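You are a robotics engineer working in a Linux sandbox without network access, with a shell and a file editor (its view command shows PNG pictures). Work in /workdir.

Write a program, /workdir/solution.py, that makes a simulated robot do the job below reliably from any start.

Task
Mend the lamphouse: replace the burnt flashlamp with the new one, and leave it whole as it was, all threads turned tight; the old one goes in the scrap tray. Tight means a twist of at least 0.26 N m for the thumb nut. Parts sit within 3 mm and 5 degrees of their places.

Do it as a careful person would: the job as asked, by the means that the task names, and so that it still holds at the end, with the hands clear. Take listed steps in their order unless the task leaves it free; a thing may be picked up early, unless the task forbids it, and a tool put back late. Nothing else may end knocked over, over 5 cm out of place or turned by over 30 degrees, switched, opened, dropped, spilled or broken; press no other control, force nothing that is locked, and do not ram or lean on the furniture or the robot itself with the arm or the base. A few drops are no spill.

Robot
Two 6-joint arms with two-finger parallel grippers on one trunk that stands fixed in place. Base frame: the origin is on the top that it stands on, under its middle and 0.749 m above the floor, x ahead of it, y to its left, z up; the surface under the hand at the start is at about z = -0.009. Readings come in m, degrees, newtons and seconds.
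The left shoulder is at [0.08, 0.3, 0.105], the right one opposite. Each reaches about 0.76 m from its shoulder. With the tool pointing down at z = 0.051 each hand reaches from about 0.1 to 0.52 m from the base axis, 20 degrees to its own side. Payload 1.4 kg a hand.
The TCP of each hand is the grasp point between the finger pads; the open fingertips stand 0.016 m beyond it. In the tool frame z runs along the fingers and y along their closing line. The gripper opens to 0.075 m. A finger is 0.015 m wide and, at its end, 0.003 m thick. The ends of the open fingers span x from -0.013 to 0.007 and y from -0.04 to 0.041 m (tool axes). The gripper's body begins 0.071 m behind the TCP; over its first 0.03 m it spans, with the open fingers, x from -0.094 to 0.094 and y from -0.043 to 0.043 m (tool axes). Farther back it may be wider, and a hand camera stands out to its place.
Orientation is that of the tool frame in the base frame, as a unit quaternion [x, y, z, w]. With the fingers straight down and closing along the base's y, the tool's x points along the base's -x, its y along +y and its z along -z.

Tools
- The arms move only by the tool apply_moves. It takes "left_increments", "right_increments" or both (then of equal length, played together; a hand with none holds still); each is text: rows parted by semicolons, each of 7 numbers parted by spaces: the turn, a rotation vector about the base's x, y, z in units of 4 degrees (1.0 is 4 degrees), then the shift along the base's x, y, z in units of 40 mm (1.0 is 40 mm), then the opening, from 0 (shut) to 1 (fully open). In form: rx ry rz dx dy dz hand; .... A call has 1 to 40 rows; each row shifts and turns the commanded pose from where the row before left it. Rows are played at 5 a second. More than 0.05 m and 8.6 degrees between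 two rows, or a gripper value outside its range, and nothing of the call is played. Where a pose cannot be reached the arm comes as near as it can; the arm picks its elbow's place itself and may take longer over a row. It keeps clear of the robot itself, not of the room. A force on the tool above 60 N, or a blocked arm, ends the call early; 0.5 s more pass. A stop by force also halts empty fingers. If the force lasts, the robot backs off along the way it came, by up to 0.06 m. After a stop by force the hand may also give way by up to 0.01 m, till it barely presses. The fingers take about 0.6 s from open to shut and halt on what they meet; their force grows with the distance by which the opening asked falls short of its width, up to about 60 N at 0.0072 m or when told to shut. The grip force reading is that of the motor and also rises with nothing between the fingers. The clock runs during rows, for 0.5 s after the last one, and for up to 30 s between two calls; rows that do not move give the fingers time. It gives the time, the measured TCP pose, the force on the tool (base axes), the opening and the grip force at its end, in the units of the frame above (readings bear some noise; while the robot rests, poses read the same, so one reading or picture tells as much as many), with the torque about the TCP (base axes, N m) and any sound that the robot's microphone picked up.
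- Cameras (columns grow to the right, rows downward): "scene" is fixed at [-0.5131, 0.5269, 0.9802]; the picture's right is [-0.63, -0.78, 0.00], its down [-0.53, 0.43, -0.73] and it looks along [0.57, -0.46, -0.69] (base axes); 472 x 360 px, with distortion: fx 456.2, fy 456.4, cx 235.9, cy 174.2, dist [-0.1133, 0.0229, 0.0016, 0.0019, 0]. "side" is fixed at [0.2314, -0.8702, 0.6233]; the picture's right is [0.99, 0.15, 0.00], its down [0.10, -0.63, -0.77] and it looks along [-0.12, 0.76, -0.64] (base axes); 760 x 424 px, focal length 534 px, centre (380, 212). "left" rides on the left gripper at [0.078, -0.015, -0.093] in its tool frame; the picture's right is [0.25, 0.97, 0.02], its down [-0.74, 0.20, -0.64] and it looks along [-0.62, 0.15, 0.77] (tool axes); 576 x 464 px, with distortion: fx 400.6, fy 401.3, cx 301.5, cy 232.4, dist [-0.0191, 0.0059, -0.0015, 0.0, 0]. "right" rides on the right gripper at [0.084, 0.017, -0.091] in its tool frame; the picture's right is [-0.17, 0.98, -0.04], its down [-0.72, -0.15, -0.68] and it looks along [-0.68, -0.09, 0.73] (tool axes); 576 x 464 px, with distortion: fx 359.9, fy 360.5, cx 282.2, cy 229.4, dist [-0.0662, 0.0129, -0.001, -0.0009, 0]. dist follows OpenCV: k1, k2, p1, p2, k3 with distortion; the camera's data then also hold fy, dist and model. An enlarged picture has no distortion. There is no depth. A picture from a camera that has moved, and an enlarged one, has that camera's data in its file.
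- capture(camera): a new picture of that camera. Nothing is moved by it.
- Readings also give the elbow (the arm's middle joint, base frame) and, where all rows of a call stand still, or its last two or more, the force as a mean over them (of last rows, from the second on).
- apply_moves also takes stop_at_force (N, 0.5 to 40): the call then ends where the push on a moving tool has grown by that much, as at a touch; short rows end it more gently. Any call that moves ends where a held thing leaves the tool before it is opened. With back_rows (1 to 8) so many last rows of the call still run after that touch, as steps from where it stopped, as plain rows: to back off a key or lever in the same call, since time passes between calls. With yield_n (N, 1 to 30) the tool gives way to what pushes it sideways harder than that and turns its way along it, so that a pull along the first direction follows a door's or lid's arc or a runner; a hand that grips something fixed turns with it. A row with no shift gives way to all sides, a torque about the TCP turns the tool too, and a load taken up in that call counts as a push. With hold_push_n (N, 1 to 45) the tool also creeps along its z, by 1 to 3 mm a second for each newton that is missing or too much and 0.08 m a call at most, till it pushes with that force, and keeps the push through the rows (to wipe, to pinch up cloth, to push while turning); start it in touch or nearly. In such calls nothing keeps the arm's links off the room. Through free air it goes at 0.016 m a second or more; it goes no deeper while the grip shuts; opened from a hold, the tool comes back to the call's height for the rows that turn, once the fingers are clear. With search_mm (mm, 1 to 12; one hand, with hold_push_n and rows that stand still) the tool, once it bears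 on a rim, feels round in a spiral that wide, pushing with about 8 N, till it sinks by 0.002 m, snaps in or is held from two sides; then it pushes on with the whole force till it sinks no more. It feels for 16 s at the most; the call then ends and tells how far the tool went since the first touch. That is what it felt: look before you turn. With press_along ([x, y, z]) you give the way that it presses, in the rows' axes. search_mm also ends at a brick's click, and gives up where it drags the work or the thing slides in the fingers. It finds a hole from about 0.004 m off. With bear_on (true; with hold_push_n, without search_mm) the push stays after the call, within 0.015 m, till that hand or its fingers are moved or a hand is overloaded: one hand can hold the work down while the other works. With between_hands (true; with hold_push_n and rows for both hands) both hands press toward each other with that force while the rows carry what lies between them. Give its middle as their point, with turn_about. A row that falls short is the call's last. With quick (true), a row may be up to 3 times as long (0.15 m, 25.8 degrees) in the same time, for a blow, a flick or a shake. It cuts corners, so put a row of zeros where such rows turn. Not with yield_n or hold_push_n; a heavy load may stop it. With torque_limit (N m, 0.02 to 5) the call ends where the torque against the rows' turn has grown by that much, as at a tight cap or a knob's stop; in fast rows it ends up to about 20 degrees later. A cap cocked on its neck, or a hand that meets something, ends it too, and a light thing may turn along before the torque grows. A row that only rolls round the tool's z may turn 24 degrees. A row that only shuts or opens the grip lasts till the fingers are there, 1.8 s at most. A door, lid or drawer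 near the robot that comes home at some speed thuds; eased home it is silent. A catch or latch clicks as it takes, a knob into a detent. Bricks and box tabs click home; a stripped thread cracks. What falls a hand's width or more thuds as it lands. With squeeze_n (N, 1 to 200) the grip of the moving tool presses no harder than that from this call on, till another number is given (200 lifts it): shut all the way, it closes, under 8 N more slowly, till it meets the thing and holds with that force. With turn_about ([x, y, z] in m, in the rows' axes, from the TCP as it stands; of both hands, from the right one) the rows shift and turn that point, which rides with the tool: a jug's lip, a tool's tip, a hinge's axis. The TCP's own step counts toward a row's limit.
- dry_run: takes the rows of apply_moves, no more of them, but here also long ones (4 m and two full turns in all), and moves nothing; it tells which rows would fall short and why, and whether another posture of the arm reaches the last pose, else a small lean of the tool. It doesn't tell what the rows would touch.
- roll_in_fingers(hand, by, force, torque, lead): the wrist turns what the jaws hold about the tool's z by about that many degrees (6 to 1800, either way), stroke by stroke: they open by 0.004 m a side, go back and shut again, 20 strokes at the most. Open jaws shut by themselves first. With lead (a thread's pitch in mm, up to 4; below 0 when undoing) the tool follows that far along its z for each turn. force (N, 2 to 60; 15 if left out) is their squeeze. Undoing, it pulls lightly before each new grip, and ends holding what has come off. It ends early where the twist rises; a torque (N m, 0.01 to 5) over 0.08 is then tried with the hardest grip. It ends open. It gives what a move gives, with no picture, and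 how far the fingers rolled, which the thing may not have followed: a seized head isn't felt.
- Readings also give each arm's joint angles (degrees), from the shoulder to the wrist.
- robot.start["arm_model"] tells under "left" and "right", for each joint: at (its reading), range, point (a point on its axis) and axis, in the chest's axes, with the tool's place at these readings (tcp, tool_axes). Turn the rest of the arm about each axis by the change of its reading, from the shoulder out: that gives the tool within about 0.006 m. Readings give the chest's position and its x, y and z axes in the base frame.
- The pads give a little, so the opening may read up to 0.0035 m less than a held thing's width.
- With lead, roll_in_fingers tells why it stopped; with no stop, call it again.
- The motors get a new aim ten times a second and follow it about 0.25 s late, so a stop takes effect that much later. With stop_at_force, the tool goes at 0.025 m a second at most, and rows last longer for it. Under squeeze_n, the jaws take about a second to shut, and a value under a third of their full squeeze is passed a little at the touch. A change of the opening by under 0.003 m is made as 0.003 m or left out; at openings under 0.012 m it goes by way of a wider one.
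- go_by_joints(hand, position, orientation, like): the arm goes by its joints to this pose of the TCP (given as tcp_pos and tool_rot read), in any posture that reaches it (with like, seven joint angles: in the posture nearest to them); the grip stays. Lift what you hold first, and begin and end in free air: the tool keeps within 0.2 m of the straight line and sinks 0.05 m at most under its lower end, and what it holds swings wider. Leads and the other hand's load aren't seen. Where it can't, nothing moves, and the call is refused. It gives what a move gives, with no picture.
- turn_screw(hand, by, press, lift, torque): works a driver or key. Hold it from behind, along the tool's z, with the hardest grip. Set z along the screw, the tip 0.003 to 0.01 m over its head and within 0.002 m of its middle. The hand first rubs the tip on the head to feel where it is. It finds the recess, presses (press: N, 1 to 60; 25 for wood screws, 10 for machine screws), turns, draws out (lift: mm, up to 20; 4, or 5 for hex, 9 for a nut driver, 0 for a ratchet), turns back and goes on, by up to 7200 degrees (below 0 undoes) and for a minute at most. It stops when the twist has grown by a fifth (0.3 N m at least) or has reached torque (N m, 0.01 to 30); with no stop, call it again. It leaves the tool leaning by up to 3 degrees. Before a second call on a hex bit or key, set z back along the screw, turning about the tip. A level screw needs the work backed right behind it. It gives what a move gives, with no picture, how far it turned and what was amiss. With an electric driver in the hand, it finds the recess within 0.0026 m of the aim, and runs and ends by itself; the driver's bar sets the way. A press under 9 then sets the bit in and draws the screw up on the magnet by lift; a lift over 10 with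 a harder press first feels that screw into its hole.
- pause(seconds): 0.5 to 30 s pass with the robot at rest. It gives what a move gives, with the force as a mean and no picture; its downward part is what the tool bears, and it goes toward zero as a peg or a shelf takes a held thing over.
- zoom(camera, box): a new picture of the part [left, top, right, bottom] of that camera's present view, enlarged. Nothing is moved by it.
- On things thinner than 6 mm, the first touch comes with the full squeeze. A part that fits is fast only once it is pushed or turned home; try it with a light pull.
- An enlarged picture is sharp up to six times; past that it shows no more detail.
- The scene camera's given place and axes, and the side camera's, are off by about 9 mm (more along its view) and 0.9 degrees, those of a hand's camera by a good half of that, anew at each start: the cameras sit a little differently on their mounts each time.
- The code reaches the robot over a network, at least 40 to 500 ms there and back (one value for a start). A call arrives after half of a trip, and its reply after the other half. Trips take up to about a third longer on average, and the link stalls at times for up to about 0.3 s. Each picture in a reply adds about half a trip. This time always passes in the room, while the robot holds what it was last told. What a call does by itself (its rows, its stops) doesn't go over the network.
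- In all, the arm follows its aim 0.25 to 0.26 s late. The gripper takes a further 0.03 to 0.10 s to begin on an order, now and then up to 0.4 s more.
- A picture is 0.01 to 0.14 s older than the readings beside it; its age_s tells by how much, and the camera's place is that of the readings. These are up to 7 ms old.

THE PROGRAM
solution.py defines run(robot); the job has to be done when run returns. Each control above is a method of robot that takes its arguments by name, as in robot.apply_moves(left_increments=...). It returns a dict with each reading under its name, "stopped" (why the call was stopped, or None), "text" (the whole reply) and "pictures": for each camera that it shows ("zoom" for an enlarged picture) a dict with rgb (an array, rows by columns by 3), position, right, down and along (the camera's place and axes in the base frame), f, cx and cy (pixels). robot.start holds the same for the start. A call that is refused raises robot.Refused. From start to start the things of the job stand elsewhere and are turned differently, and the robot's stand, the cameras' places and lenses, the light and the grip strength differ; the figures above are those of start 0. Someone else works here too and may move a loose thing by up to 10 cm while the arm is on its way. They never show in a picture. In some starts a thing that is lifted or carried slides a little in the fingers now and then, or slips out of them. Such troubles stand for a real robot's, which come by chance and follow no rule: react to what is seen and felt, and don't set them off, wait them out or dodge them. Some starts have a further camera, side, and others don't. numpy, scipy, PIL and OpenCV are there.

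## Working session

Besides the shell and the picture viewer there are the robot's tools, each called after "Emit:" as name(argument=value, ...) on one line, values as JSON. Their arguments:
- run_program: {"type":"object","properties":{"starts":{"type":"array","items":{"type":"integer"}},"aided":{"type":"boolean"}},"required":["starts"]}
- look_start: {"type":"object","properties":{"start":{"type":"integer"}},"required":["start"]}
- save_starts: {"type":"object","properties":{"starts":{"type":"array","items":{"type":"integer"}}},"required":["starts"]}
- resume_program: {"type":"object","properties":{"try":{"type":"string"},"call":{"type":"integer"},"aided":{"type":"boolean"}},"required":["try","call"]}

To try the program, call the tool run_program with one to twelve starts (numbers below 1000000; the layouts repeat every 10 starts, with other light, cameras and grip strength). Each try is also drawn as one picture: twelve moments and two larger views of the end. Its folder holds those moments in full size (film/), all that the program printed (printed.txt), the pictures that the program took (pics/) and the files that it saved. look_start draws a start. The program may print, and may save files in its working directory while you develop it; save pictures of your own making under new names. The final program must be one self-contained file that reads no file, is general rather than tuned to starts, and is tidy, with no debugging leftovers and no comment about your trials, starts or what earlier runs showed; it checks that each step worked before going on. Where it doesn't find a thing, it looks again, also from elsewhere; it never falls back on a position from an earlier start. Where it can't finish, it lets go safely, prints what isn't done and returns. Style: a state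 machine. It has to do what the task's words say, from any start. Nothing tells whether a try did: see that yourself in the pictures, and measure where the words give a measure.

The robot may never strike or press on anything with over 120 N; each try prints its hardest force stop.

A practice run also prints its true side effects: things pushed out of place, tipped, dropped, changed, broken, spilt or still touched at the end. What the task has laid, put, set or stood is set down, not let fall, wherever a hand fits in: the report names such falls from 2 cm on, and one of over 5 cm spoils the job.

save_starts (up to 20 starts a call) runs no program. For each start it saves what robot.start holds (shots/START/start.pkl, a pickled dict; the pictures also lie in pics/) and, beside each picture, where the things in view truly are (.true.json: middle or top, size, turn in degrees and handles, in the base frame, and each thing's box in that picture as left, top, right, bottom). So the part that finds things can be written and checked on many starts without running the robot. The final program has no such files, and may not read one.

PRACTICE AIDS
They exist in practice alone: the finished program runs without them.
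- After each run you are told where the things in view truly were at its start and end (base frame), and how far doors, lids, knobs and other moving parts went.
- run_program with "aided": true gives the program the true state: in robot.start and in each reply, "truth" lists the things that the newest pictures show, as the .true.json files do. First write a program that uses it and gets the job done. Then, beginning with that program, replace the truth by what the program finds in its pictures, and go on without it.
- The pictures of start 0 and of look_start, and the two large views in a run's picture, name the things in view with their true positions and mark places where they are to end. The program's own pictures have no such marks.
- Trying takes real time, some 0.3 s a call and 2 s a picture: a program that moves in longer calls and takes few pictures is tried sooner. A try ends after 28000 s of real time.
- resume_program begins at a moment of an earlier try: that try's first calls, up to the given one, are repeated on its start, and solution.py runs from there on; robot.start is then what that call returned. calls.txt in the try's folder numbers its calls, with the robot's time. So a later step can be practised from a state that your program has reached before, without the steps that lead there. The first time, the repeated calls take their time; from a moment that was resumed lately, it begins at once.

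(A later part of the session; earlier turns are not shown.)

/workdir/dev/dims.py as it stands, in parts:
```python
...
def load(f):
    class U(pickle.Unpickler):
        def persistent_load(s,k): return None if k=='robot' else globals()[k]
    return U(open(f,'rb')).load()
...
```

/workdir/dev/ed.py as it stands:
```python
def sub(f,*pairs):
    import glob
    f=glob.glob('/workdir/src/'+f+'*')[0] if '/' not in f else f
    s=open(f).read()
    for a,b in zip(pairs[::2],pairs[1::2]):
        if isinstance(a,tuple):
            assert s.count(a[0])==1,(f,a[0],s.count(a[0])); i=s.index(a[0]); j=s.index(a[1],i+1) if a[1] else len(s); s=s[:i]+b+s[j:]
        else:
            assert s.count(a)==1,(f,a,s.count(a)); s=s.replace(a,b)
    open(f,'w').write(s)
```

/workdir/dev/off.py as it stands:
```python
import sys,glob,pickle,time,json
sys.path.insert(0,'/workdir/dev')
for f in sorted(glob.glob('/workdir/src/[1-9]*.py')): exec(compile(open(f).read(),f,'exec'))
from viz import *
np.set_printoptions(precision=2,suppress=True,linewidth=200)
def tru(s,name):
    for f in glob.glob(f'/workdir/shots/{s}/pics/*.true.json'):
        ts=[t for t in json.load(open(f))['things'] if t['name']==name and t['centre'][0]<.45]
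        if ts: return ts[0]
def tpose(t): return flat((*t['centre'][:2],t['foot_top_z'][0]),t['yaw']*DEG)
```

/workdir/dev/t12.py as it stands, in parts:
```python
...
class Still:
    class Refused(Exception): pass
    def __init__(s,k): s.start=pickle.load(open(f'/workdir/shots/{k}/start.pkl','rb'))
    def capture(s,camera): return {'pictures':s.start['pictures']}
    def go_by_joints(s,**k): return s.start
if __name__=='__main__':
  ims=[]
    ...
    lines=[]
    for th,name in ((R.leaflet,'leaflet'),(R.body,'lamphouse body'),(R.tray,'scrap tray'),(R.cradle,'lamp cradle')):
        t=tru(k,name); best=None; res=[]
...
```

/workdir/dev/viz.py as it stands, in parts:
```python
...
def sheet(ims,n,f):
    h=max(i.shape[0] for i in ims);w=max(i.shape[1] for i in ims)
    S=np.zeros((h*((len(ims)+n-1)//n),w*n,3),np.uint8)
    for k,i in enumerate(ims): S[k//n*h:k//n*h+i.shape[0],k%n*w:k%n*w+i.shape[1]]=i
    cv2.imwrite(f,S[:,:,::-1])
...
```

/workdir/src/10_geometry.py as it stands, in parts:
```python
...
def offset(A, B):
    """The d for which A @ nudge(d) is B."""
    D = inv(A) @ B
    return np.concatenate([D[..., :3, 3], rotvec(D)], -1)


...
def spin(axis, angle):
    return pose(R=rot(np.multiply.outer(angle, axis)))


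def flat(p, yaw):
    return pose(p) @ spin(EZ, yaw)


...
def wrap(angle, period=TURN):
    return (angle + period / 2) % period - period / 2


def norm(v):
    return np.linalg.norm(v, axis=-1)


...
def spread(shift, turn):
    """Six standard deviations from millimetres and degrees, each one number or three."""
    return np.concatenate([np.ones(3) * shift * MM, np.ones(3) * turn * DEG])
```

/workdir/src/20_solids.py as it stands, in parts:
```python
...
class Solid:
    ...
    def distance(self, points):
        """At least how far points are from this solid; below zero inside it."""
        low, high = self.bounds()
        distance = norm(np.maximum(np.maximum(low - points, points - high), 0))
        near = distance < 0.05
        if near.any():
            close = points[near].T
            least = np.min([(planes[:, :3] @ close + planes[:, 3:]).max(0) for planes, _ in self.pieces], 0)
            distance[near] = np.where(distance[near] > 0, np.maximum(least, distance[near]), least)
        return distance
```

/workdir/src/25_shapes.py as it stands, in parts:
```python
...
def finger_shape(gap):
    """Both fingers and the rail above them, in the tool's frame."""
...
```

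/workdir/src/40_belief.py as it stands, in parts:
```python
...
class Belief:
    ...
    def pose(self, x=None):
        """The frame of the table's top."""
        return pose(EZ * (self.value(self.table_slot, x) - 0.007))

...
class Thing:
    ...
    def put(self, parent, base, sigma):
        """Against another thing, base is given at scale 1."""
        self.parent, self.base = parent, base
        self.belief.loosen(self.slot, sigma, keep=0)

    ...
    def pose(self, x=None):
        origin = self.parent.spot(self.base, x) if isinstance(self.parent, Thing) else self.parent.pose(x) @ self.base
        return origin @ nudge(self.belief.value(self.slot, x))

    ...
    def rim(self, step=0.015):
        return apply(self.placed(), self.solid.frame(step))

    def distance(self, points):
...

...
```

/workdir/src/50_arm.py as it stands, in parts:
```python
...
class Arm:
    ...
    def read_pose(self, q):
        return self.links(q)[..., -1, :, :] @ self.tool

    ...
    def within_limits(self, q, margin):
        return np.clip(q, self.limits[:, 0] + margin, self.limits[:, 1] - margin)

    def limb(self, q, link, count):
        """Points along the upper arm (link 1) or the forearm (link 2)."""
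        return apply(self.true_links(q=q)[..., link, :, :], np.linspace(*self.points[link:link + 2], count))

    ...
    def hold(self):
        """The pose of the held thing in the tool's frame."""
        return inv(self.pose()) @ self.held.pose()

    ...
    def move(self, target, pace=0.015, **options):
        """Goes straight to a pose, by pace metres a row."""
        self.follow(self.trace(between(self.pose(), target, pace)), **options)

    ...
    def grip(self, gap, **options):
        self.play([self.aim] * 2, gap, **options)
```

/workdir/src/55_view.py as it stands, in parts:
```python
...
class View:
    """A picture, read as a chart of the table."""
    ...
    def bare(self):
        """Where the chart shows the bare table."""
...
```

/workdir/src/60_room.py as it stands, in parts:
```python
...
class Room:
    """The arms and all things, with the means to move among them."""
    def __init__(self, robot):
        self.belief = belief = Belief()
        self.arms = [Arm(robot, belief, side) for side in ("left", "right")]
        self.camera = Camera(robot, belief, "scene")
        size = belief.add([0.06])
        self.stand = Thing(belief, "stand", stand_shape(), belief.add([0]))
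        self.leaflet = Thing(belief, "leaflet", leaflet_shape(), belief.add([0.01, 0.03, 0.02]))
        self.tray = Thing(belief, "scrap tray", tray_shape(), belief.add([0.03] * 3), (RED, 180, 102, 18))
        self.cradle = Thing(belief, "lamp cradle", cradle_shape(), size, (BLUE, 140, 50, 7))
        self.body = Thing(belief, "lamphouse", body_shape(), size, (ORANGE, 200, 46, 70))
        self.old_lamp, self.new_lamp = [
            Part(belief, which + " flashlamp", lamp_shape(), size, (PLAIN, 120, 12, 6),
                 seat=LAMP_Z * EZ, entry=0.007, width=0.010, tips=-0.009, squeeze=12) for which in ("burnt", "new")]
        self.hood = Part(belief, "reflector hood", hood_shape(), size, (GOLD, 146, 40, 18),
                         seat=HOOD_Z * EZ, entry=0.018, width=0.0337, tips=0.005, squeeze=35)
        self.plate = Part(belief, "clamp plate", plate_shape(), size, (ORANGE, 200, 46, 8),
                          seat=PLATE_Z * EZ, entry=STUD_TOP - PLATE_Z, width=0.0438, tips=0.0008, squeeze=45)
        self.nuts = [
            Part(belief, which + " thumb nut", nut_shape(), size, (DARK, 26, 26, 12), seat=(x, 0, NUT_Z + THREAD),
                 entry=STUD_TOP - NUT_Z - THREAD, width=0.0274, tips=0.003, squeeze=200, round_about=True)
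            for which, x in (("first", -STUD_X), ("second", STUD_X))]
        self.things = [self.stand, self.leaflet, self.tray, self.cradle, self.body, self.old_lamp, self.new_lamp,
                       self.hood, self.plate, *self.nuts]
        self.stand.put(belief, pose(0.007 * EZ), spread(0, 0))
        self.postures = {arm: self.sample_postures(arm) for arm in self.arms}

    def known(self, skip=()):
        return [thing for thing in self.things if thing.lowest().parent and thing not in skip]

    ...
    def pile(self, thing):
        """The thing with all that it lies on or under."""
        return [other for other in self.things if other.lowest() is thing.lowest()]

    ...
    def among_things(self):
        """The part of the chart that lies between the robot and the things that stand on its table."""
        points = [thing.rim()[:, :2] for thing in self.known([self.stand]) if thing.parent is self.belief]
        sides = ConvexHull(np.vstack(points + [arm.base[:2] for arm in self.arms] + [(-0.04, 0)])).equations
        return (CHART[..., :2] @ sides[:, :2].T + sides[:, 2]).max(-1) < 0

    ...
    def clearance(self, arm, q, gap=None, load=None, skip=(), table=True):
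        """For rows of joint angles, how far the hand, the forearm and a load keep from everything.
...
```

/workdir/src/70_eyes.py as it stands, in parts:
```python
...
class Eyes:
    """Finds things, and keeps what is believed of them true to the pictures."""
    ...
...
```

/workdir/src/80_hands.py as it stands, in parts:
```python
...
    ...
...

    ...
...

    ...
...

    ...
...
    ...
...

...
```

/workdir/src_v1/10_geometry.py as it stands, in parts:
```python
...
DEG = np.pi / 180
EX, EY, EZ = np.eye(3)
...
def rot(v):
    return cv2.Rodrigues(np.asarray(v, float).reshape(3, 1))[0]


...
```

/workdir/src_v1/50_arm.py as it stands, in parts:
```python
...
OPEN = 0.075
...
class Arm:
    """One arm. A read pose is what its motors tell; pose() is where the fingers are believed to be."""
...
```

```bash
            self.belief.x, self.belief.P = before
            if match.good(least) and (best is None or match.merit() > best.merit() + 3):
                best = match
            if match.good(0.75) and match.surprise < 4:
                break
        if best:
            best.accept()
        return best

    def look(self, arm, thing=None, around=None):
        """Looks from where the hand is at its load and at a thing. Tells whether that was seen."""
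        picture, match = arm.camera.shoot(around), None
        for each in [each for each in (arm.held, thing) if each]:
            match = self.fit(picture, arm.camera, each)
        return bool(match) and match.share(thing or arm.held) > 0.45

    def glance(self, arm):
        """Looks at all that stands in view, and notes where the table is bare."""
        view = View(self.room, arm.camera)
        for thing in (self.room.body, self.room.cradle, self.room.tray, self.room.leaflet):
            if thing.parent:
                match = self.match(view.picture, arm.camera, self.room.pile(thing))
                if match.good(0.65) and match.merit() > 4:
                    match.accept()
        self.bare |= view.bare()

    def measure_fingers(self, arm):
        """Learns from the fingers' outlines how the camera sits on the hand."""
        for gap in (0, OPEN):
            arm.grip(gap)
            match = self.match(arm.camera.shoot(), arm.camera, [arm])
            if match.good(0.5):
                match.accept()

    def overview(self):
        """Raises both hands above everything, and takes pictures from there and from the room."""
        for arm in self.room.arms:
            goal = OVERVIEW * (-arm.axes[0, 2] * np.sign(arm.base[1]), 1, 1, 1, 1, 1)
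            if self.room.leaflet.parent:
                self.room.go(arm, goal)
            else:
                risen = np.concatenate([arm.q[:1], goal[1:]])
                arm.follow(np.vstack([self.room.stretch(arm, arm.q, risen), self.room.stretch(arm, risen, goal)]))
        return [View(self.room, owner.camera) for owner in (*self.room.arms, self.room)]

    def take_vantage(self, arm, points, weights=1.0):
        """Takes a hand to a new place from where its camera sees these points well."""
        postures = self.room.postures[arm]
        postures = postures[arm.read_pose(postures)[:, 2, 3] > 0.135]
        camera = arm.camera.pose(q=postures)
        local = apply(inv(camera), points)
        pixels = arm.camera.lens.project(local)
        seen = arm.camera.lens.shows(pixels, 25) & (local[..., 2] > 0.05)
        seen[seen] = ~self.room.blind_spots(arm)[tuple(pixels[seen].astype(int).T[::-1])]
        worth = seen * weights * (0.3 + ramp(norm(local), 0.6, 0.2))
        worth /= worth.sum(1).max() + 1e-9
        cost = 0.5 * norm((postures - arm.q) * JOINT_EFFORT)
        for earlier in self.vantages[arm][-3:]:
            cost += 0.6 * ramp(norm(offset(earlier, camera) * (1, 1, 1, 0.1, 0.1, 0.1)), 0.16, 0)
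        some = np.argsort(cost - worth.sum(1))[:200]
        some = some[self.room.clearance(arm, postures[some]) > (0.02 if self.vantages[arm] else 0.03)][:30]
        if not len(some):
            raise Trouble(f"the {arm.name} has no place to look from")
        for k in some:
            screens = [(thing.solid, inv(camera[k]) @ thing.placed()) for thing in self.room.known([arm.held])]
            worth[k] *= first_hit(screens, unit(local[k]))[0] > norm(local[k]) - 0.04
        best = some[np.argmin(cost[some] - worth[some].sum(1))]
        self.room.make_way(arm)
        self.room.go(arm, postures[best])
        self.vantages[arm].append(camera[best])

    def inspect(self, arm, thing):
        """Looks at a thing from near by, and from a second place if need be."""
        for _ in range(2):
            self.take_vantage(arm, thing.rim(0.04))
            if self.look(arm, thing):
                self.glance(arm)
                return True
        return False

    def acquaint(self, arm):
        """Learns an arm's errors by looking at the lamphouse from several sides."""
        if arm not in self.acquainted:
            for _ in range(3):
                if not self.inspect(arm, self.room.body):
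                    self.find(self.room.body)
            self.acquainted.append(arm)

    def spot(self, views, thing, wrong=()):
        """Puts a thing where the pictures show it best. Tells whether they do."""
        before, pile, best = (self.belief.x, self.belief.P), self.room.pile(thing), None
        for score, guess, view in [(*guess, view) for view in views for guess in view.guesses(thing)]:
            thing.put(self.belief, guess, ANYWHERE)
            if all(norm((guess - T)[:2, 3]) > 0.03 for T in wrong) and not self.room.overlaps(thing):
                match = self.match(view.picture, view.camera, pile, within=0.018)
                if match.good(0.35) and (best is None or score + match.share() > best[0]):
                    best = score + match.share(), guess, match
            self.belief.x, self.belief.P = before
        thing.parent = self.belief if best else None
        if best:
            thing.base = best[1]
            best[2].accept()
        return bool(best)

    def nearest_arm(self, point):
        return min(self.room.arms, key=lambda arm: norm(point - arm.base) + (0.2 if arm.held else 0))

    def find(self, thing):
        """Seeks a thing on the table, most of all around where it was, till a close look confirms it."""
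        last = thing.pose()[:3, 3] if thing.parent else None
        places = apply(self.belief.pose(), CHART[35:-25:8, 20:-20:8].reshape(-1, 3))
        unseen = np.ones(len(places)) if last is None else 0.02 + np.exp(-(norm((places - last)[:, :2]) / 0.12) ** 2)
        wrong = []
        for attempt in range(8):
            thing.parent = None
            if attempt == 2:
                views = self.overview()
            else:
                arm = self.nearest_arm(places[np.argmax((cdist(places, places) < 0.15) @ unseen)])
                self.take_vantage(arm, places, unseen)
                views = [View(self.room, arm.camera), View(self.room, self.room.camera, places[unseen > unseen.mean()])]
                unseen *= 1 - 0.8 * views[0].chart(0.01)[1][35:-25:8, 20:-20:8].ravel()
            if self.spot(views, thing, wrong):
                if self.inspect(self.nearest_arm(thing.pose()[:3, 3]), thing):
                    return
                wrong.append(thing.base)
        thing.parent = None
        raise Trouble(f"the {thing.name} is nowhere to be seen")

    def survey(self):
        """Finds the leaflet, the lamphouse, the tray and the cradle."""
        room = self.room
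        if not room.body.parent:
            for arm in room.arms:
                self.measure_fingers(arm)
            views = self.overview()
            for thing in (room.leaflet, room.body, room.tray, room.cradle):
                thing.parent = None
                if self.spot(views, thing):
                    for view in views:
                        match = self.match(view.picture, view.camera, room.pile(thing))
                        if match.good(0.6) and match.merit() > 4:
                            match.accept()
            for view in views:
                self.bare |= view.bare()
        for thing in (room.body, room.tray, room.cradle):
            if not (thing.parent and self.inspect(self.nearest_arm(thing.pose()[:3, 3]), thing)):
                self.find(thing)


EOF
python3 - <<'EOF'
exec(open('/workdir/dev/ed.py').read())
sub('60',"ON_TABLE = spread((8, 8, 0.1), (0.05, 0.05, 5))\n","",'    def among_things','''    def overlaps(self, thing):
        """Whether a thing is supposed to be where another one is."""
        core = apply(thing.placed(), thing.solid.frame() * (0.8, 0.6, 0)) + 0.004 * EZ
        return any(other.distance(core).min() < 0 for other in self.known(self.pile(thing)))

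    def among_things''','''                distance = thing.solid.distance(apply(np.linalg.inv(thing.placed()), points)) * thing.scale()
                apart = np.minimum(apart, distance - (0.004 if thing in (self.leaflet, self.stand) else 0))''','''                apart = np.minimum(apart, thing.distance(points) - 0.004 * (thing in (self.leaflet, self.stand)))''',
"        other, = [other for other in self.arms if other is not arm]\n","        other = self.other(arm)\n",
"    def screens(",'''    def other(self, arm):
        return self.arms[arm is self.arms[0]]

    def screens(''',
"            self.go(arm, goal)\n",'''            self.go(arm, goal)

    def make_way(self, arm):
        self.rest(self.other(arm))
''')
sub('40','    def lowest(','''    def distance(self, points):
        return self.solid.distance(apply(np.linalg.inv(self.placed()), points)) * self.scale()

    def lowest(''')
EOF
cat > src/80_hands.py <<'EOF'
# ----------------------------------------------------------------------------- taking and placing parts

IN_HAND = spread((1.5, 0.5, 1.5), (1.5, 2, 1))
IN_SEAT = spread((0.7, 0.5, 0.2), (0.2, 0.2, 0.5))


class Hands:
    """Chooses grips, and takes parts from one place to another."""

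    def __init__(self, room, eyes):
        self.room, self.eyes, self.belief = room, eyes, room.belief
        self.plots = {}

    def use(self, arm):
        self.room.make_way(arm)
        self.eyes.acquaint(arm)

    # Choosing

    def holds(self, part):
        """Costs and poses in the tool's frame at which a part can be held, with one end in the camera's view."""
        floor = self.belief.pose()[2, 3] + (0.003 if part.parent is self.room.tray else 0) - part.pose()[2, 3]
        ahead = 0.5 * max(part.solid.bounds()[1][0] * part.scale() - 0.048, 0)
        lean = np.array([0, -8, 8, -16, 16, -24, 24, -32, 32] if ahead else [0]) * DEG
        tips = max(part.tips * part.scale(), floor + 0.0008) + 0.007 * np.abs(lean)
        tool = raised(pose(ahead * EX), tips) @ spin(EY, lean) @ spin(EX, np.pi) @ pose(-FINGERTIP * EZ)
        return 2 * np.abs(lean), inv(tool)

    def strain(self, arm, part, hold, poses, on):
        """How awkward it is to have a part at these poses on something; infinite where it can't be done."""
        tools = poses @ inv(hold)
        cost = np.full(len(tools), np.inf)
        reach = norm((tools[:, :3, 3] - arm.base)[:, :2])
        some = np.flatnonzero(reach < 0.62)
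        if len(some):
            q = arm.solve(np.stack([tools[some], raised(tools[some], part.entry + 0.012)]))
            leeway = arm.leeway(q).min(0)
            some, q, leeway = some[leeway > 1.5 * DEG], q[:, leeway > 1.5 * DEG], leeway[leeway > 1.5 * DEG]
        if len(some):
            skip = [part] + ([] if on is self.belief else self.room.pile(on))
            load = apply(hold, part.solid.frame(0.03) * part.scale())
            clear = self.room.clearance(arm, q, part.opening(), load, skip, table=False).min(0)
            cost[some] = np.where(clear > -0.002, ramp(leeway, 8 * DEG, 0) + 4 * ramp(clear, 0.025, -0.002) ** 2
                                  + 2 * ramp(reach[some], 0.3, 0.6), np.inf)
        return cost

    def place_pose(self, on, base):
        return self.belief.pose() @ base if on is self.belief else on.spot(base)

    def plan(self, part, on, bases, costs):
        """The best arm, turn of the part, hold and one of the bases to bring a part to; None if there is none."""
        least, best = np.inf, None
        for arm in self.room.arms:
            for cost, hold in zip(*self.holds(part)):
                cost += 0 if arm in self.eyes.acquainted else 0.3
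                if cost < least:
                    taking = self.strain(arm, part, hold, part.pose() @ part.turns, part.parent)
                    cost += taking.min()
                if cost < least:
                    placing = costs + self.strain(arm, part, hold, self.place_pose(on, bases), on)
                    cost += placing.min()
                if cost < least:
                    least, best = cost, (arm, part.turns[taking.argmin()], hold, bases[placing.argmin()])
        return best

    def parking(self, part):
        """Poses on the bare table where a part has room, and their costs."""
        free = ndimage.binary_closing(self.eyes.bare, iterations=2)
        points = apply(self.belief.pose(), CHART[free] + 0.004 * EZ)
        apart = [thing.distance(points) - 0.012 * (thing is self.room.stand)
                 for thing in self.room.known([part]) if thing.parent is self.belief]
        apart += [other.solid.distance(apply(inv(self.belief.pose() @ base), points) / other.scale())
                  for other, base in self.plots.items() if other is not part and other.parent is self.room.body]
        free[free] = np.min(apart, 0) > 0.016
        space = ndimage.distance_transform_edt(free) * CELL
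        low, high = np.array(part.solid.bounds()) * part.scale()
        cells = np.argwhere(space > high[1])
        if not len(cells):
            raise Trouble(f"the table has no room for the {part.name}")
        cells, yaws = self.belief.random.choice(cells, 6000), self.belief.random.uniform(0, TURN, 6000)
        spine = np.linspace(-1, 1, 15)[:, None, None] * (high[0] - 0.7 * high[1]) * rot(np.outer(yaws, EZ))[:, :2, 0]
        spare = ndimage.map_coordinates(space, (cells + spine / CELL).T, order=1).min(1) - high[1]
        some = np.flatnonzero(spare > 0)[:250]
        if not len(some):
            raise Trouble(f"the table has no room for the {part.name}")
        bases = flat(CHART[tuple(cells[some].T)] + max(-low[2], 0) * EZ, yaws[some])
        return bases, 2 * norm((bases - part.pose())[:, :2, 3]) + 0.3 * ramp(spare[some], 0.015, 0)

    def book(self, part):
        """Keeps a place on the table free for a part."""
        plan = self.plan(part, self.belief, *self.parking(part))
        if plan:
            self.plots[part] = plan[3]

    # Moving

    def approach(self, arm, target, thing):
        """Takes the hand high over a pose at a thing, and makes sure that the thing is still there."""
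        T = target()
        top = max([each.rim()[:, 2].max() for each in self.room.pile(thing)]) if thing else -np.inf
        height = max(top + FINGERTIP + 0.02 - T[2, 3], 0.035)
        self.room.go(arm, arm.within_limits(arm.solve(raised(T, height)), 2 * DEG))
        self.check_hold(arm)
        if thing and not (self.eyes.look(arm, thing) or self.eyes.look(arm, thing, thing.rim())):
            self.refind(arm, thing)
            raise Trouble(f"the {thing.name} wasn't seen where it was expected")
        if norm((target() - T)[:2, 3]) > 0.015:
            raise Trouble("the aim has moved")

    def refind(self, arm, thing):
        if not self.eyes.inspect(arm, thing):
            lowest = thing.lowest()
            self.eyes.find(thing if lowest is not thing and self.eyes.inspect(arm, lowest) else lowest)

    @staticmethod
    def holding(arm, part):
        return -0.0045 < arm.gap - part.width * part.scale() < 0.004

    def check_hold(self, arm):
        if arm.held and not self.holding(arm, arm.held):
            raise Trouble(f"the {arm.held.name} has slipped")

    def straddle(self, arm, part, target):
        """Brings the open fingers to both sides of a part."""
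        arm.asked = part.opening() + 0.012
        self.approach(arm, target, part)
        above = (part.solid.bounds()[1][2] - part.tips) * part.scale() + 0.004
        arm.asked = part.opening()
        arm.move(raised(target(), above))
        self.eyes.look(arm, part)
        arm.settle(raised(target(), above), within=2 * MM, tries=2)
        arm.steer(raised(target(), 0.004))
        self.eyes.look(arm, part)
        arm.settle(target(), within=0.6 * MM, tries=4)

    def clasp(self, arm, part):
        arm.grip(0, squeeze_n=part.squeeze)
        if not self.holding(arm, part):
            raise Trouble(f"the fingers didn't close on the {part.name}")

    def adopt(self, arm, part, turn, hold):
        """Believes from now on that a part, turned into its like, goes with the hand."""
        slid = offset(hold, inv(arm.pose()) @ part.pose() @ turn) * (1, 0, 1, 0, 1, 0)
        part.taken_from, part.seat = (part.parent, part.base @ turn), part.seat @ turn
        part.put(arm, hold @ nudge(slid), IN_HAND)
        arm.held = part

    def draw_up(self, arm, height, force=9):
        """Pulls straight up, with that force at most. Tells whether the hand rose."""
        start = arm.pose()
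        for _ in range(25):
            risen, spare = arm.pose()[2, 3] - start[2, 3], force + arm.push()
            if risen > height:
                return True
            if spare < 1:
                break
            arm.steer(raised(start, risen + min(0.0015 * spare, 0.008)), free=False)
        arm.play([arm.q + arm.sag] * 2)
        return False

    def pick(self, arm, part, turn, hold):
        self.straddle(arm, part, lambda: part.pose() @ turn @ inv(hold))
        self.clasp(arm, part)
        guided = 0 if part.parent is self.belief else part.entry
        self.adopt(arm, part, turn, hold)
        free = arm.pose()[2, 3] + guided + 0.004
        for _ in range(3):
            if self.draw_up(arm, free - arm.pose()[2, 3], force=12):
                break
            self.wriggle(arm, -5)
        else:
            raise Trouble(f"the {part.name} sticks")
        self.check_hold(arm)
        self.eyes.look(arm)

    @staticmethod
    def wriggle(arm, push, strength=1.0):
        """Presses down with that force, while it nudges the held part to all sides and twists it."""
        angles = np.arange(12) * TURN / 6
        leads = [arm.lead_for((strength * np.cos(angle), strength * np.sin(angle), -push),
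                              (0, 0, 0.25 * strength * np.sin(1.5 * angle))) for angle in angles]
        arm.play(arm.q + arm.sag + np.array(leads + 2 * [arm.lead_for(-push * EZ)]))

    @staticmethod
    def touch_down(arm, target):
        """Lowers the hand toward a pose till it bears on something. Tells how far above the pose that is."""
        gliding = max(arm.push(), 1.0)
        for _ in range(25):
            above = arm.pose()[2, 3] - target[2, 3]
            if arm.push() > gliding + 3 or above < -0.008:
                break
            arm.steer(raised(target, above - 0.003), free=False)
        return arm.pose()[2, 3] - target[2, 3]

    def lay(self, arm, target):
        """Sets the held part down on something flat."""
        arm.move(raised(target(), 0.016))
        self.eyes.look(arm)
        arm.steer(raised(target(), 0.008))
        if self.touch_down(arm, target()) > 0.006:
            raise Trouble(f"the {arm.held.name} came down on something")

    def insert(self, arm, target):
        """Lowers the held part into its guides. Where it is caught, it tries again a little aside."""
        part, body = arm.held, self.room.body
        entry = part.entry * part.scale()
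        arm.move(raised(target(), entry + 0.012))
        self.eyes.look(arm, body)
        for attempt in range(14):
            aside = pose(0.5 * MM * np.sqrt(max(attempt - 1, 0)) * rot(2.4 * attempt * EZ)[0])
            arm.steer(raised(aside @ target(), entry + 0.006))
            self.eyes.look(arm, body)
            self.eyes.look(arm, body, self.near_end(arm))
            for height in (0.004, 0.003, 0.002):
                arm.settle(raised(aside @ target(), entry + height), within=0.4 * MM, tries=2)
            above = self.touch_down(arm, aside @ target())
            for _ in range(3):
                if above > 0.002:
                    self.wriggle(arm, 2)
                    before, above = above, self.touch_down(arm, raised(arm.pose(), target()[2, 3] - arm.pose()[2, 3]))
                    if above > before - 0.002:
                        break
            self.check_hold(arm)
            part.doubt((1, 0.1, 1.5), (1, 3, 0.3))
            self.eyes.look(arm, body)
            rim = part.rim()
            if (rim - apply(target() @ inv(arm.pose()), rim))[:, 2].max() < 0.0035:
                return
            arm.move(raised(target(), entry + 0.012), pace=0.005)
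        raise Trouble(f"the {part.name} doesn't go into its place")

    @staticmethod
    def near_end(arm):
        """Points around the end of the held part that the camera sees best."""
        rim = arm.held.rim(0.005)
        ahead = apply(inv(arm.pose()), rim)[:, 0]
        rim = rim[ahead > min(ahead.max(), 0.06) - 0.03]
        return np.vstack([rim + 0.012 * way for way in (EX, -EX, EY, -EY, -2 * EZ)])

    def release(self, arm, part):
        """Takes the strain off, opens the fingers and draws them up."""
        arm.play([arm.q + arm.sag + arm.lead_for(-EZ)] * 2)
        width, T = arm.gap, arm.pose()
        arm.play([arm.q + arm.sag] * 3, [width + 0.004, part.opening(), part.opening()])
        arm.held = None
        self.rise(arm, T, 0.035)

    @staticmethod
    def rise(arm, start, height):
        path = arm.solve(between(start, raised(start, height), 0.008))
        path = path[arm.leeway(path) > -25 * DEG]
        if len(path):
            arm.follow(arm.within_limits(path, 1.5 * DEG))

    def place(self, arm, on, base):
        part = arm.held

        def target():
            return self.place_pose(on, base) @ inv(arm.hold())

        self.approach(arm, target, None if on is self.belief else on)
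        if on is self.room.body:
            self.insert(arm, target)
            part.put(on, base, spread(1.5, (1, 1.5, 1.5)))
        else:
            self.lay(arm, target)
            part.put(on, base, spread((4, 4, 0.3 if on is self.belief else 3), (0.2, 0.2, 4)))
        self.release(arm, part)
        if not (self.eyes.look(arm, part) or self.eyes.inspect(arm, part)):
            self.refind(arm, part)
            raise Trouble(f"the {part.name} isn't where it was put")

    def bring(self, part, on, bases, costs):
        """Takes a part to one of these places, by way of the table if no hand reaches both ends."""
        plan = self.plan(part, on, bases, costs)
        if plan is None and on is not self.belief:
            stops, _ = self.parking(part)
            middle = (part.pose() + self.place_pose(on, bases[0]))[:2, 3] / 2
            self.bring(part, self.belief, stops, 12 * norm(stops[:, :2, 3] - middle))
            plan = self.plan(part, on, bases, costs)
        if plan is None:
            raise Trouble(f"no hand can bring the {part.name} there")
        arm, turn, hold, base = plan
        self.use(arm)
        self.pick(arm, part, turn, hold)
        self.place(arm, on, base)

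    def set_aside(self, arm):
        """Lays what a hand holds on the table."""
        bases, costs = self.parking(arm.held)
        costs = costs + self.strain(arm, arm.held, arm.hold(), self.belief.pose() @ bases, self.belief)
        if np.isinf(costs.min()):
            raise Trouble(f"the {arm.name} reaches no place for the {arm.held.name}")
        self.place(arm, self.belief, bases[costs.argmin()])


# ----------------------------------------------------------------------------- turning a nut

TIGHT = 0.45


class Spanner:
    """A hand at a nut that sits on its stud. It turns the nut in strokes; angles grow as it is undone."""

    def __init__(self, hands, nut):
        self.hands, self.nut = hands, nut
        self.hold = hands.holds(nut)[1][0]
        self.arm, self.low, self.high = self.choose()
        self.angle = None

    def choose(self):
        """The arm with the longest easy stroke, and the angles at which that begins and ends."""
        angles, strokes = np.arange(0, 720, 5) * DEG, []
        for arm in self.hands.room.arms:
            costs = self.hands.strain(arm, self.nut, self.hold, self.nut.pose() @ spin(EZ, angles[:72]), self.nut.parent)
            for most in (1.0, 1.5, 2.2, 3.0, 4.5):
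                for run, in ndimage.find_objects(ndimage.label(np.tile(costs, 2) < most)[0]):
                    low, high = angles[run][[0, -1]]
                    strokes.append((min(high - low, 210 * DEG) / (2 + most), arm, low, high))
        best = max(strokes, key=lambda stroke: stroke[0], default=[0])
        if best[0] < 0.1:
            raise Trouble(f"no hand can turn the {self.nut.name}")
        return best[1:]

    def tool(self, angle):
        return self.nut.pose() @ spin(EZ, angle) @ inv(self.hold)

    def aims(self, end, step):
        angles = np.linspace(self.angle, end, int(abs(end - self.angle) / step) + 2)
        self.angle = end
        return self.arm.trace(self.tool(angles)) + self.arm.sag

    def height(self):
        """How far the nut stands above the clamp plate."""
        return (inv(self.nut.parent.pose()) @ self.nut.pose())[2, 3] / self.nut.scale() - NUT_Z

    def count(self, angle):
        """Believes that the nut has followed its thread for this angle."""
        self.nut.base = raised(self.nut.base, np.clip(PITCH * angle / TURN, -self.height(), THREAD - self.height()))
        self.nut.doubt((0, 0, 0.3 * abs(angle) / TURN), 0)

    def reach(self, angle):
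        self.hands.use(self.arm)
        self.hands.straddle(self.arm, self.nut, lambda: self.tool(angle))
        self.angle = angle
        self.hands.clasp(self.arm, self.nut)

    def regrip(self, angle):
        """Opens the fingers, turns back to an angle and shuts them again."""
        arm = self.arm
        arm.play([arm.q + arm.sag], self.nut.opening())
        if arm.adrift:
            arm.reaim()
        arm.play(self.aims(angle, 22 * DEG), quick=True)
        if not self.hands.eyes.look(arm, self.nut) and not self.hands.eyes.look(arm, self.nut):
            raise Trouble(f"the {self.nut.name} isn't seen on its stud")
        arm.settle(self.tool(angle), within=1.2 * MM, tries=2)
        self.hands.clasp(arm, self.nut)

    def turn(self, end, push=0.0, **options):
        self.count(end - self.angle)
        aims = self.aims(end, 21 * DEG)
        aims = aims + np.array([self.arm.lead_for(-push * EZ, q=q) for q in aims])
        return self.arm.play(np.vstack([aims[1:], aims[-1]]), quick=True, **options)

    def undo(self):
        """Turns the nut off its thread, and ends holding it above the stud."""
        arm, nut = self.arm, self.nut
        self.reach(self.low)
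        self.turn(min(self.low + 20 * DEG, self.high))
        for _ in range(int(14 * TURN / (self.high - self.low))):
            self.turn(self.high)
            if self.height() > THREAD - 0.0004 and self.hands.holding(arm, nut):
                on_stud = arm.pose()
                if self.hands.draw_up(arm, 0.004, force=8):
                    nut.base = raised(nut.base, (arm.pose() - on_stud)[2, 3])
                    self.hands.adopt(arm, nut, spin(EZ, self.angle), self.hold)
                    nut.taken_from = self.hands.room.body, nut.seat
                    self.hands.draw_up(arm, nut.entry + 0.002)
                    self.hands.check_hold(arm)
                    return
            self.regrip(self.low)
        raise Trouble(f"the {nut.name} doesn't come off")

    def twist(self, readings=1):
        """The twist against tightening, as it is read and as the wrist's lag tells it."""
        read = [self.arm.twist]
        for _ in range(readings - 1):
            self.arm.play([self.arm.aim])
            read.append(self.arm.twist)
        return np.array([np.mean(read), (self.arm.q - self.arm.aim)[5] * Arm.STIFFNESS[5]])

    def do_up(self):
        """Runs the nut down its thread, and turns on in small steps till it is tight."""
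        idle, turned, twist = [np.array([0.03, 0.1])], 0, 0
        self.reach(self.high)
        while turned < 11 * TURN:
            if self.angle < self.low + 5 * DEG or self.arm.adrift or not self.hands.holding(self.arm, self.nut):
                self.regrip(self.high)
            coasting = (self.height() - 0.0007) / PITCH * TURN
            step = min(6 * DEG if twist > 0.15 else max(20 * DEG, coasting), self.angle - self.low)
            turned += step
            if step > 25 * DEG:
                if not self.turn(self.angle - step, push=2, torque_limit=0.2):
                    idle.append(self.twist())
            else:
                self.turn(self.angle - step)
            twist = (self.twist() - np.median(idle, 0)).mean()
            if twist > TIGHT - 0.03 and (self.twist(4) - np.median(idle, 0)).mean() > TIGHT:
                self.hands.release(self.arm, self.nut)
                return
        raise Trouble(f"the {self.nut.name} doesn't get tight")


EOF
cat > src/90_job.py <<'EOF'
# ----------------------------------------------------------------------------- the job

class Job:
    """The state machine. A state does one step, checks it and names the next state."""

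    TRIES = 5

    def __init__(self, robot):
        self.robot = robot
        self.room = room = Room(robot)
        self.eyes = Eyes(room)
        self.hands = Hands(room, self.eyes)
        first, second = room.nuts
        self.states = {
            "find the things": self.survey,
            "undo the first thumb nut": lambda: self.undo(first),
            "undo the second thumb nut": lambda: self.undo(second),
            "lift off the clamp plate": lambda: self.lift_off(room.plate),
            "lift off the reflector hood": lambda: self.lift_off(room.hood),
            "lay the burnt flashlamp in the scrap tray": self.scrap,
            "fit the new flashlamp": lambda: self.fit(room.new_lamp),
            "fit the reflector hood": lambda: self.fit(room.hood),
            "fit the clamp plate": lambda: self.fit(room.plate),
            "do up the first thumb nut": lambda: self.do_up(first),
            "do up the second thumb nut": lambda: self.do_up(second),
            "try the first thumb nut again": lambda: self.do_up(first),
            "take the hands away": self.withdraw,
        }

    def survey(self):
        room = self.room
        for part in (room.old_lamp, room.hood, room.plate):
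            part.put(room.body, part.seat, IN_SEAT)
        for nut in room.nuts:
            nut.put(room.body, raised(nut.seat, 0.0004 - THREAD), spread((0.1, 0.1, 0.8), 0.2))
        room.new_lamp.put(room.cradle, pose(CRADLE_Z * EZ), spread((1.5, 0.7, 0.3), (0.2, 0.2, 0.8)))
        self.eyes.survey()
        for part in (room.plate, room.hood):
            self.hands.book(part)

    def undo(self, nut):
        if nut.parent is self.room.body:
            spanner = Spanner(self.hands, nut)
            spanner.undo()
            self.hands.set_aside(spanner.arm)

    def lift_off(self, part):
        if part.parent is self.room.body:
            self.hands.bring(part, self.room.belief, *self.hands.parking(part))

    def scrap(self):
        if self.room.old_lamp.parent is not self.room.tray:
            along, askew, end = combinations([-0.008, 0, 0.008], np.arange(-20, 21, 10) * DEG, [0, np.pi])
            self.hands.bring(self.room.old_lamp, self.room.tray, flat(np.outer(along, EX) + TRAY_Z * EZ, askew + end),
                             40 * np.abs(along) + np.abs(askew))

    def seated(self, part):
        """Whether a part is believed to lie in its place, which for a nut is anywhere on its thread."""
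        if part.parent is not self.room.body:
            return False
        miss = np.abs(offset(self.room.body.spot(part.seat @ part.turns), part.pose())).min(0)
        if part in self.room.nuts:
            return (miss < spread((2, 2, 7.5), (5, 5, 180))).all()
        return (miss < spread(2.2, (180 if part is self.room.new_lamp else 3, 1.5, 2))).all()

    def fit(self, part):
        if not self.seated(part):
            costs = np.array([0, 3]) if part in (self.room.hood, self.room.plate) else 0
            self.hands.bring(part, self.room.body, part.seat @ part.turns, costs)
        if not self.seated(part):
            raise Trouble(f"the {part.name} doesn't sit right")

    def do_up(self, nut):
        self.fit(nut)
        spanner = Spanner(self.hands, nut)
        spanner.do_up()
        nut.doubt((0, 0, 1), 0)
        if not self.eyes.look(spanner.arm, nut) or spanner.height() > 0.0015:
            raise Trouble(f"the {nut.name} doesn't bear on the clamp plate")

    def withdraw(self):
        for arm in self.room.arms:
            self.room.rest(arm)

    def recover(self):
        """Frees the hands, and finds again what has got lost."""
        raise NotImplementedError

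    def run(self):
        names = list(self.states)
        state, failures = 0, 0
        while state < len(names):
            try:
                if failures:
                    self.recover()
                self.states[names[state]]()
                state, failures = state + 1, 0
            except (Trouble, self.robot.Refused) as trouble:
                print(f"While trying to {names[state]}: {trouble}.")
                failures += 1
                if failures == self.TRIES:
                    print("Not done: " + "; ".join(names[state:]) + ".")
                    return
        print("The lamphouse is mended.")


def run(robot):
    Job(robot).run()
EOF
python3 - <<'EOF'
exec(open('/workdir/dev/ed.py').read())
sub('50','''    def lead_for(self, force, torque=(0, 0, 0)):
        """How far the aim has to lead for the tool to press in this way."""
        return self.levers(self.links(self.q)) @''','''    def lead_for(self, force, torque=(0, 0, 0), q=None):
        """How far the aim has to lead for the tool to press in this way."""
        return self.levers(self.links(self.q if q is None else q)) @''','OPEN = 0.075\n','OPEN = 0.075\nFINGERTIP = 0.0202\n')
sub('80','np.array([self.arm.lead_for(-push * EZ, q=q) for q in aims])','self.arm.lead_for(-push * EZ, q=aims)')
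sub('40','''        self.taken_from = None
''','''        self.taken_from = None

    def opening(self):
        return self.width * self.scale() + 0.015
''')
EOF
```

```text
(no output)
```

```bash
cd /workdir && python3 - <<'EOF'
exec(open('/workdir/dev/ed.py').read())
sub('90','''        raise NotImplementedError
''','''        for arm in self.room.arms:
            part = arm.held
            if part and not self.hands.holding(arm, part):
                arm.held = None
                part.put(*part.taken_from, spread(4, 4))
            self.hands.back_off(arm)
            if arm.held:
                self.hands.set_aside(arm)
            elif part:
                self.hands.refind(arm, part)
        for thing in self.room.things:
            if thing.parent is None and thing.mark:
                self.eyes.find(thing)
''')
sub('80','    def place(self, arm','''    def back_off(self, arm):
        """Takes a hand up from wherever a step has left it; an empty one opens first."""
        if not arm.held:
            arm.play([arm.q + arm.sag] * 2, min(arm.gap + 0.015, OPEN))
        if arm.pose()[2, 3] < 0.12:
            self.rise(arm, arm.pose(), min(0.135 - arm.pose()[2, 3], 0.05))

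    def place(self, arm''')
EOF
cat > dev/fake.py <<'EOF'
# kinematic fake: no physics, eyes replaced by truth; tests planning only
from off import *
import traceback
class Fake:
    class Refused(Exception): pass
    def __init__(s,k): s.start=pickle.load(open(f'/workdir/shots/{k}/start.pkl','rb')); s.t=0; s.calls=0
    def capture(s,camera): return {'pictures':s.start['pictures']}
    def go_by_joints(s,**k): return s.start
def layout(k,move=None,rng=None):
    L={}
    for n in ('lamphouse body','leaflet','scrap tray','lamp cradle'):
        t=next((t for t in (tru(k%10+10*j,n) for j in range(4)) if t),None)
        L[n]=flat((*t['centre'][:2],0),(wrap(t['yaw']*DEG+np.pi/2,np.pi)-np.pi/2))
        if n=='lamphouse body': sc=t['size'][0]/.23
    return L,sc
def trial(k,move=None,seed=0,verbose=True):
    rb=Fake(k); job=Job(rb); R=job.room; B=R.belief; L,sc=layout(k); B.x[R.body.size]=sc-1; B.random=np.random.default_rng(seed); rng=B.random
    stats={'minclear':1,'rows':0}; paths=[]; notes=[]
    def play(self,aims,gaps=None,**o):
        aims=self.within_limits(np.array(aims),.6*DEG); gaps=np.broadcast_to(self.asked if gaps is None else gaps,len(aims))
        T=self.read_pose(np.vstack([self.aim,aims])); d=offset(T[:-1],T[1:]); f=3 if o.get('quick') else 1
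        assert norm(d[:,:3]).max()<.05*f and norm(d[:,3:]).max()<8.6*DEG*f,(norm(d[:,:3]).max(),norm(d[:,3:]).max()/DEG)
        paths.append(T[:,:3,3]); self.aim=self.q=aims[-1]; self.asked=gaps[-1]; self.gap=self.asked if self.asked else self.wide; self.solid=finger_shape(self.gap); rb.t+=.2*len(aims)+.7
    Arm.play=play; Arm.refuses=lambda s,p:False; Arm.wide=0
    def clasp(s,arm,part): arm.wide=part.width*sc; arm.grip(0)
    Hands.clasp=clasp
    def td(arm,target): arm.move(target); return 0
    Hands.touch_down=staticmethod(td)
    Spanner.twist=lambda s,readings=1: np.array([.03,.1])+(s.height()<1e-5)*.6
    Eyes.look=lambda s,*a,**k: True
    def glance(s,arm): s.bare=R.among_things()
    Eyes.glance=glance; Eyes.measure_fingers=lambda s,a:None
    View.__init__=lambda s,*a:None
    ov=Eyes.__dict__.get('_ov',Eyes.overview); Eyes._ov=ov
    Eyes.overview=lambda s: ov(s)[:0]
    names={R.body:'lamphouse body',R.leaflet:'leaflet',R.tray:'scrap tray',R.cradle:'lamp cradle'}
    def spot(s,views,thing,wrong=()):
        thing.put(B,L[names[thing]],ANYWHERE)
        if thing is R.cradle and move:
            th=getattr(R,move); b0=th.base
            for _ in range(100):
                th.base=pose(rot(EZ*rng.uniform(0,TURN))[0]*rng.uniform(.06,.1))@b0@spin(EZ,rng.uniform(-.3,.3))
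                if all(o.distance(th.rim()).min()>.015 for o in R.known(R.pile(th))) and th.base[0,3]>.1: break
            else: th.base=b0
        return True
    Eyes.spot=spot
    go=Room.__dict__.get('_go',Room.go); Room._go=go
    rt=Room.__dict__.get('_rt',Room.route); Room._rt=rt
    def route(s,arm,goal,margin):
        t0=time.time(); p=rt(s,arm,goal,margin); c=s.clearance(arm,p).min(); stats['minclear']=min(stats['minclear'],c); stats['rows']+=len(p)
        if c<.004 or time.time()-t0>2 or len(p)>60: notes.append('route %s c=%.0f rows=%d %.1fs'%(arm.side,c*1000,len(p),time.time()-t0))
        return p
    Room.route=route
    pk=Hands.__dict__.get('_pk',Hands.pick); Hands._pk=pk
    def pick(s,arm,part,turn,hold): notes.append('%s:%s%.0f'%(part.name.split()[-1][-5:],arm.side[0].upper(),np.arcsin(hold[2,0])/DEG)); pk(s,arm,part,turn,hold)
    Hands.pick=pick
    un=Spanner.__dict__.get('_un',Spanner.undo); Spanner._un=un
    def undo(s): notes.append('stroke%s%.0f'%(s.arm.side[0].upper(),(s.high-s.low)/DEG)); un(s)
    Spanner.undo=undo
    t0=time.time(); im=np.full((325,650,3),255,np.uint8); px=lambda p:np.int32(np.stack([(.65-p[...,1])*500,(.55-p[...,0])*500],-1)); ok='ok'
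    def snap():
        im[cv2.resize(job.eyes.bare[::-1,::-1].astype(np.uint8),(650,325))>0]=225
        for th in R.known([R.stand]): cv2.polylines(im,[cv2.convexHull(px(th.rim()))],True,(0,0,0))
        for a in R.arms: cv2.circle(im,tuple(px(a.base).tolist()),20,(0,0,0))
    for name,f in job.states.items():
        try: f()
        except Trouble as e: ok='FAIL %s: %s'%(name,e); snap(); break
        if 'scrap' in name: snap()
    for p in paths: cv2.polylines(im,[px(p)],False,(255,120,120))
    cv2.putText(im,f'{k} {move}',(3,14),0,.5,(0,0,200))
    print(k,move,seed,ok,'sim %.0fs cpu %.0fs'%(rb.t,time.time()-t0),'clear %.0f'%(stats['minclear']*1000),'rows',stats['rows'],' '.join(notes),flush=True)
    return im
if __name__=='__main__':
    mv=None if sys.argv[1]=='-' else sys.argv[1]
    sheet([trial(k%40,mv,k) for k in map(int,sys.argv[2:])],3,'/workdir/view/m.png')
EOF
OMP_NUM_THREADS=1 python3 dev/fake.py - 0 1 2 3 5 6 7 8 9
```

```text
0 None 0 FAIL find the things: there is no free way for the right hand sim 17s cpu 5s clear 3 rows 30 route left c=3 rows=18 0.7s
1 None 1 FAIL find the things: there is no free way for the left hand sim 18s cpu 5s clear 9 rows 35 
2 None 2 FAIL find the things: there is no free way for the left hand sim 18s cpu 3s clear 3 rows 33 route right c=3 rows=18 0.6s
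3 None 3 FAIL find the things: there is no free way for the left hand sim 16s cpu 5s clear 5 rows 29 
5 None 5 FAIL find the things: there is no free way for the left hand sim 17s cpu 5s clear 5 rows 28 
6 None 6 FAIL find the things: there is no free way for the left hand sim 16s cpu 5s clear 5 rows 28 
7 None 7 FAIL find the things: there is no free way for the left hand sim 18s cpu 5s clear 4 rows 33 
8 None 8 FAIL find the things: there is no free way for the left hand sim 16s cpu 5s clear 5 rows 28 
9 None 9 FAIL find the things: there is no free way for the left hand sim 17s cpu 3s clear 11 rows 32 
```

```bash
cd /workdir && cat > dev/t14.py <<'EOF'
from t12 import *
R=Room(Still(5)); a,b=R.arms
a.q=OVERVIEW; b.q=OVERVIEW*(-1,1,1,1,1,1)
print(a.pose()[:3,3],b.pose()[:3,3],a.camera.pose()[:3],a.axes[0],b.axes[0])
print(R.clearance(a,a.q[None]),R.clearance(b,b.q[None]))
print(np.percentile(R.clearance(a,R.postures[a]),[0,10,30,50,70,90,100])*1000,len(R.postures[a]))
print(a.limb(a.q,1,2),a.limb(a.q,2,2))
EOF
python3 dev/t14.py
```

```text
[0.23 0.14 0.31] [ 0.23 -0.46  0.31] [[ 0.55  0.35  0.75  0.14]
 [ 0.81 -0.   -0.59  0.21]
 [-0.21  0.94 -0.29  0.34]] [ 0.  0. -1.] [0. 0. 1.]
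[0.] [0.]
[-66.99  -4.73  10.34  20.44  30.23  45.18 105.66] 2552
[[0.07 0.29 0.1 ]
 [0.02 0.33 0.36]] [[0.02 0.33 0.36]
 [0.16 0.21 0.53]]
```

```bash
cd /workdir && python3 - <<'EOF'
exec(open('/workdir/dev/ed.py').read())
sub('20','near = distance < 0.05','near = distance < 0.09')
sub('70','''            goal = OVERVIEW * (-arm.axes[0, 2] * np.sign(arm.base[1]), 1, 1, 1, 1, 1)
''','','self.room.go(arm, goal)\n            else','self.room.go(arm, OVERVIEW)\n            else','goal[1:]])','OVERVIEW[1:]])','risen, goal)]))','risen, OVERVIEW)]))')
sub('80','''        return np.array([np.mean(read), (self.arm.q - self.arm.aim)[5] * Arm.STIFFNESS[5]])''','''        return np.array([np.mean(read), (Arm.STIFFNESS * (self.arm.q - self.arm.aim) * self.arm.axes[:, 2])[5]])''')
EOF
python3 dev/t14.py; OMP_NUM_THREADS=1 python3 dev/fake.py - 0 1 2 3 5 6 7 8 9
```

```text
[0.23 0.14 0.31] [ 0.23 -0.46  0.31] [[ 0.55  0.35  0.75  0.14]
 [ 0.81 -0.   -0.59  0.21]
 [-0.21  0.94 -0.29  0.34]] [ 0.  0. -1.] [0. 0. 1.]
[0.06] [0.06]
[-66.99  -4.73  42.67  51.68  61.6   74.3  105.66] 2552
[[0.07 0.29 0.1 ]
 [0.02 0.33 0.36]] [[0.02 0.33 0.36]
 [0.16 0.21 0.53]]
0 None 0 ok sim 692s cpu 16s clear 9 rows 764 strokeL220 strokeR250 plate:R-8 hood:R0 hlamp:R0 hlamp:L-8 hood:R16 hood:R8 plate:R-8 nut:R0 nut:R0
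1 None 1 ok sim 638s cpu 11s clear 10 rows 624 strokeL260 strokeL255 plate:L0 hood:L0 hlamp:L0 hlamp:L0 hood:L0 plate:L0 nut:L0 nut:L0
2 None 2 FAIL find the things: the table has no room for the clamp plate sim 30s cpu 1s clear 16 rows 77 
3 None 3 ok sim 637s cpu 14s clear 9 rows 619 strokeL255 strokeL245 plate:L0 hood:L0 hlamp:L0 hlamp:L0 hood:L0 plate:L0 nut:L0 nut:L0
5 None 5 ok sim 678s cpu 22s clear 7 rows 777 strokeL250 strokeL240 plate:L8 hood:L0 hlamp:R-24 hlamp:L0 hood:L0 plate:L8 route left c=7 rows=25 2.2s nut:L0 nut:L0
6 None 6 ok sim 639s cpu 20s clear 12 rows 603 strokeL250 strokeL240 plate:L0 hood:L0 hlamp:L-8 hlamp:L0 hood:L0 plate:L0 nut:L0 nut:L0
7 None 7 ok sim 664s cpu 19s clear 4 rows 643 strokeL255 strokeL185 plate:L-8 hood:L0 hlamp:L-24 hlamp:L0 hood:L0 plate:L-8 nut:L0 nut:L0
8 None 8 FAIL lay the burnt flashlamp in the scrap tray: the left hand can't reach sim 290s cpu 10s clear -69 rows 356 strokeL245 strokeL235 plate:L0 hood:L0 hlamp:L-16 route left c=-69 rows=47 2.1s
9 None 9 FAIL find the things: the table has no room for the clamp plate sim 39s cpu 1s clear 28 rows 121 
```

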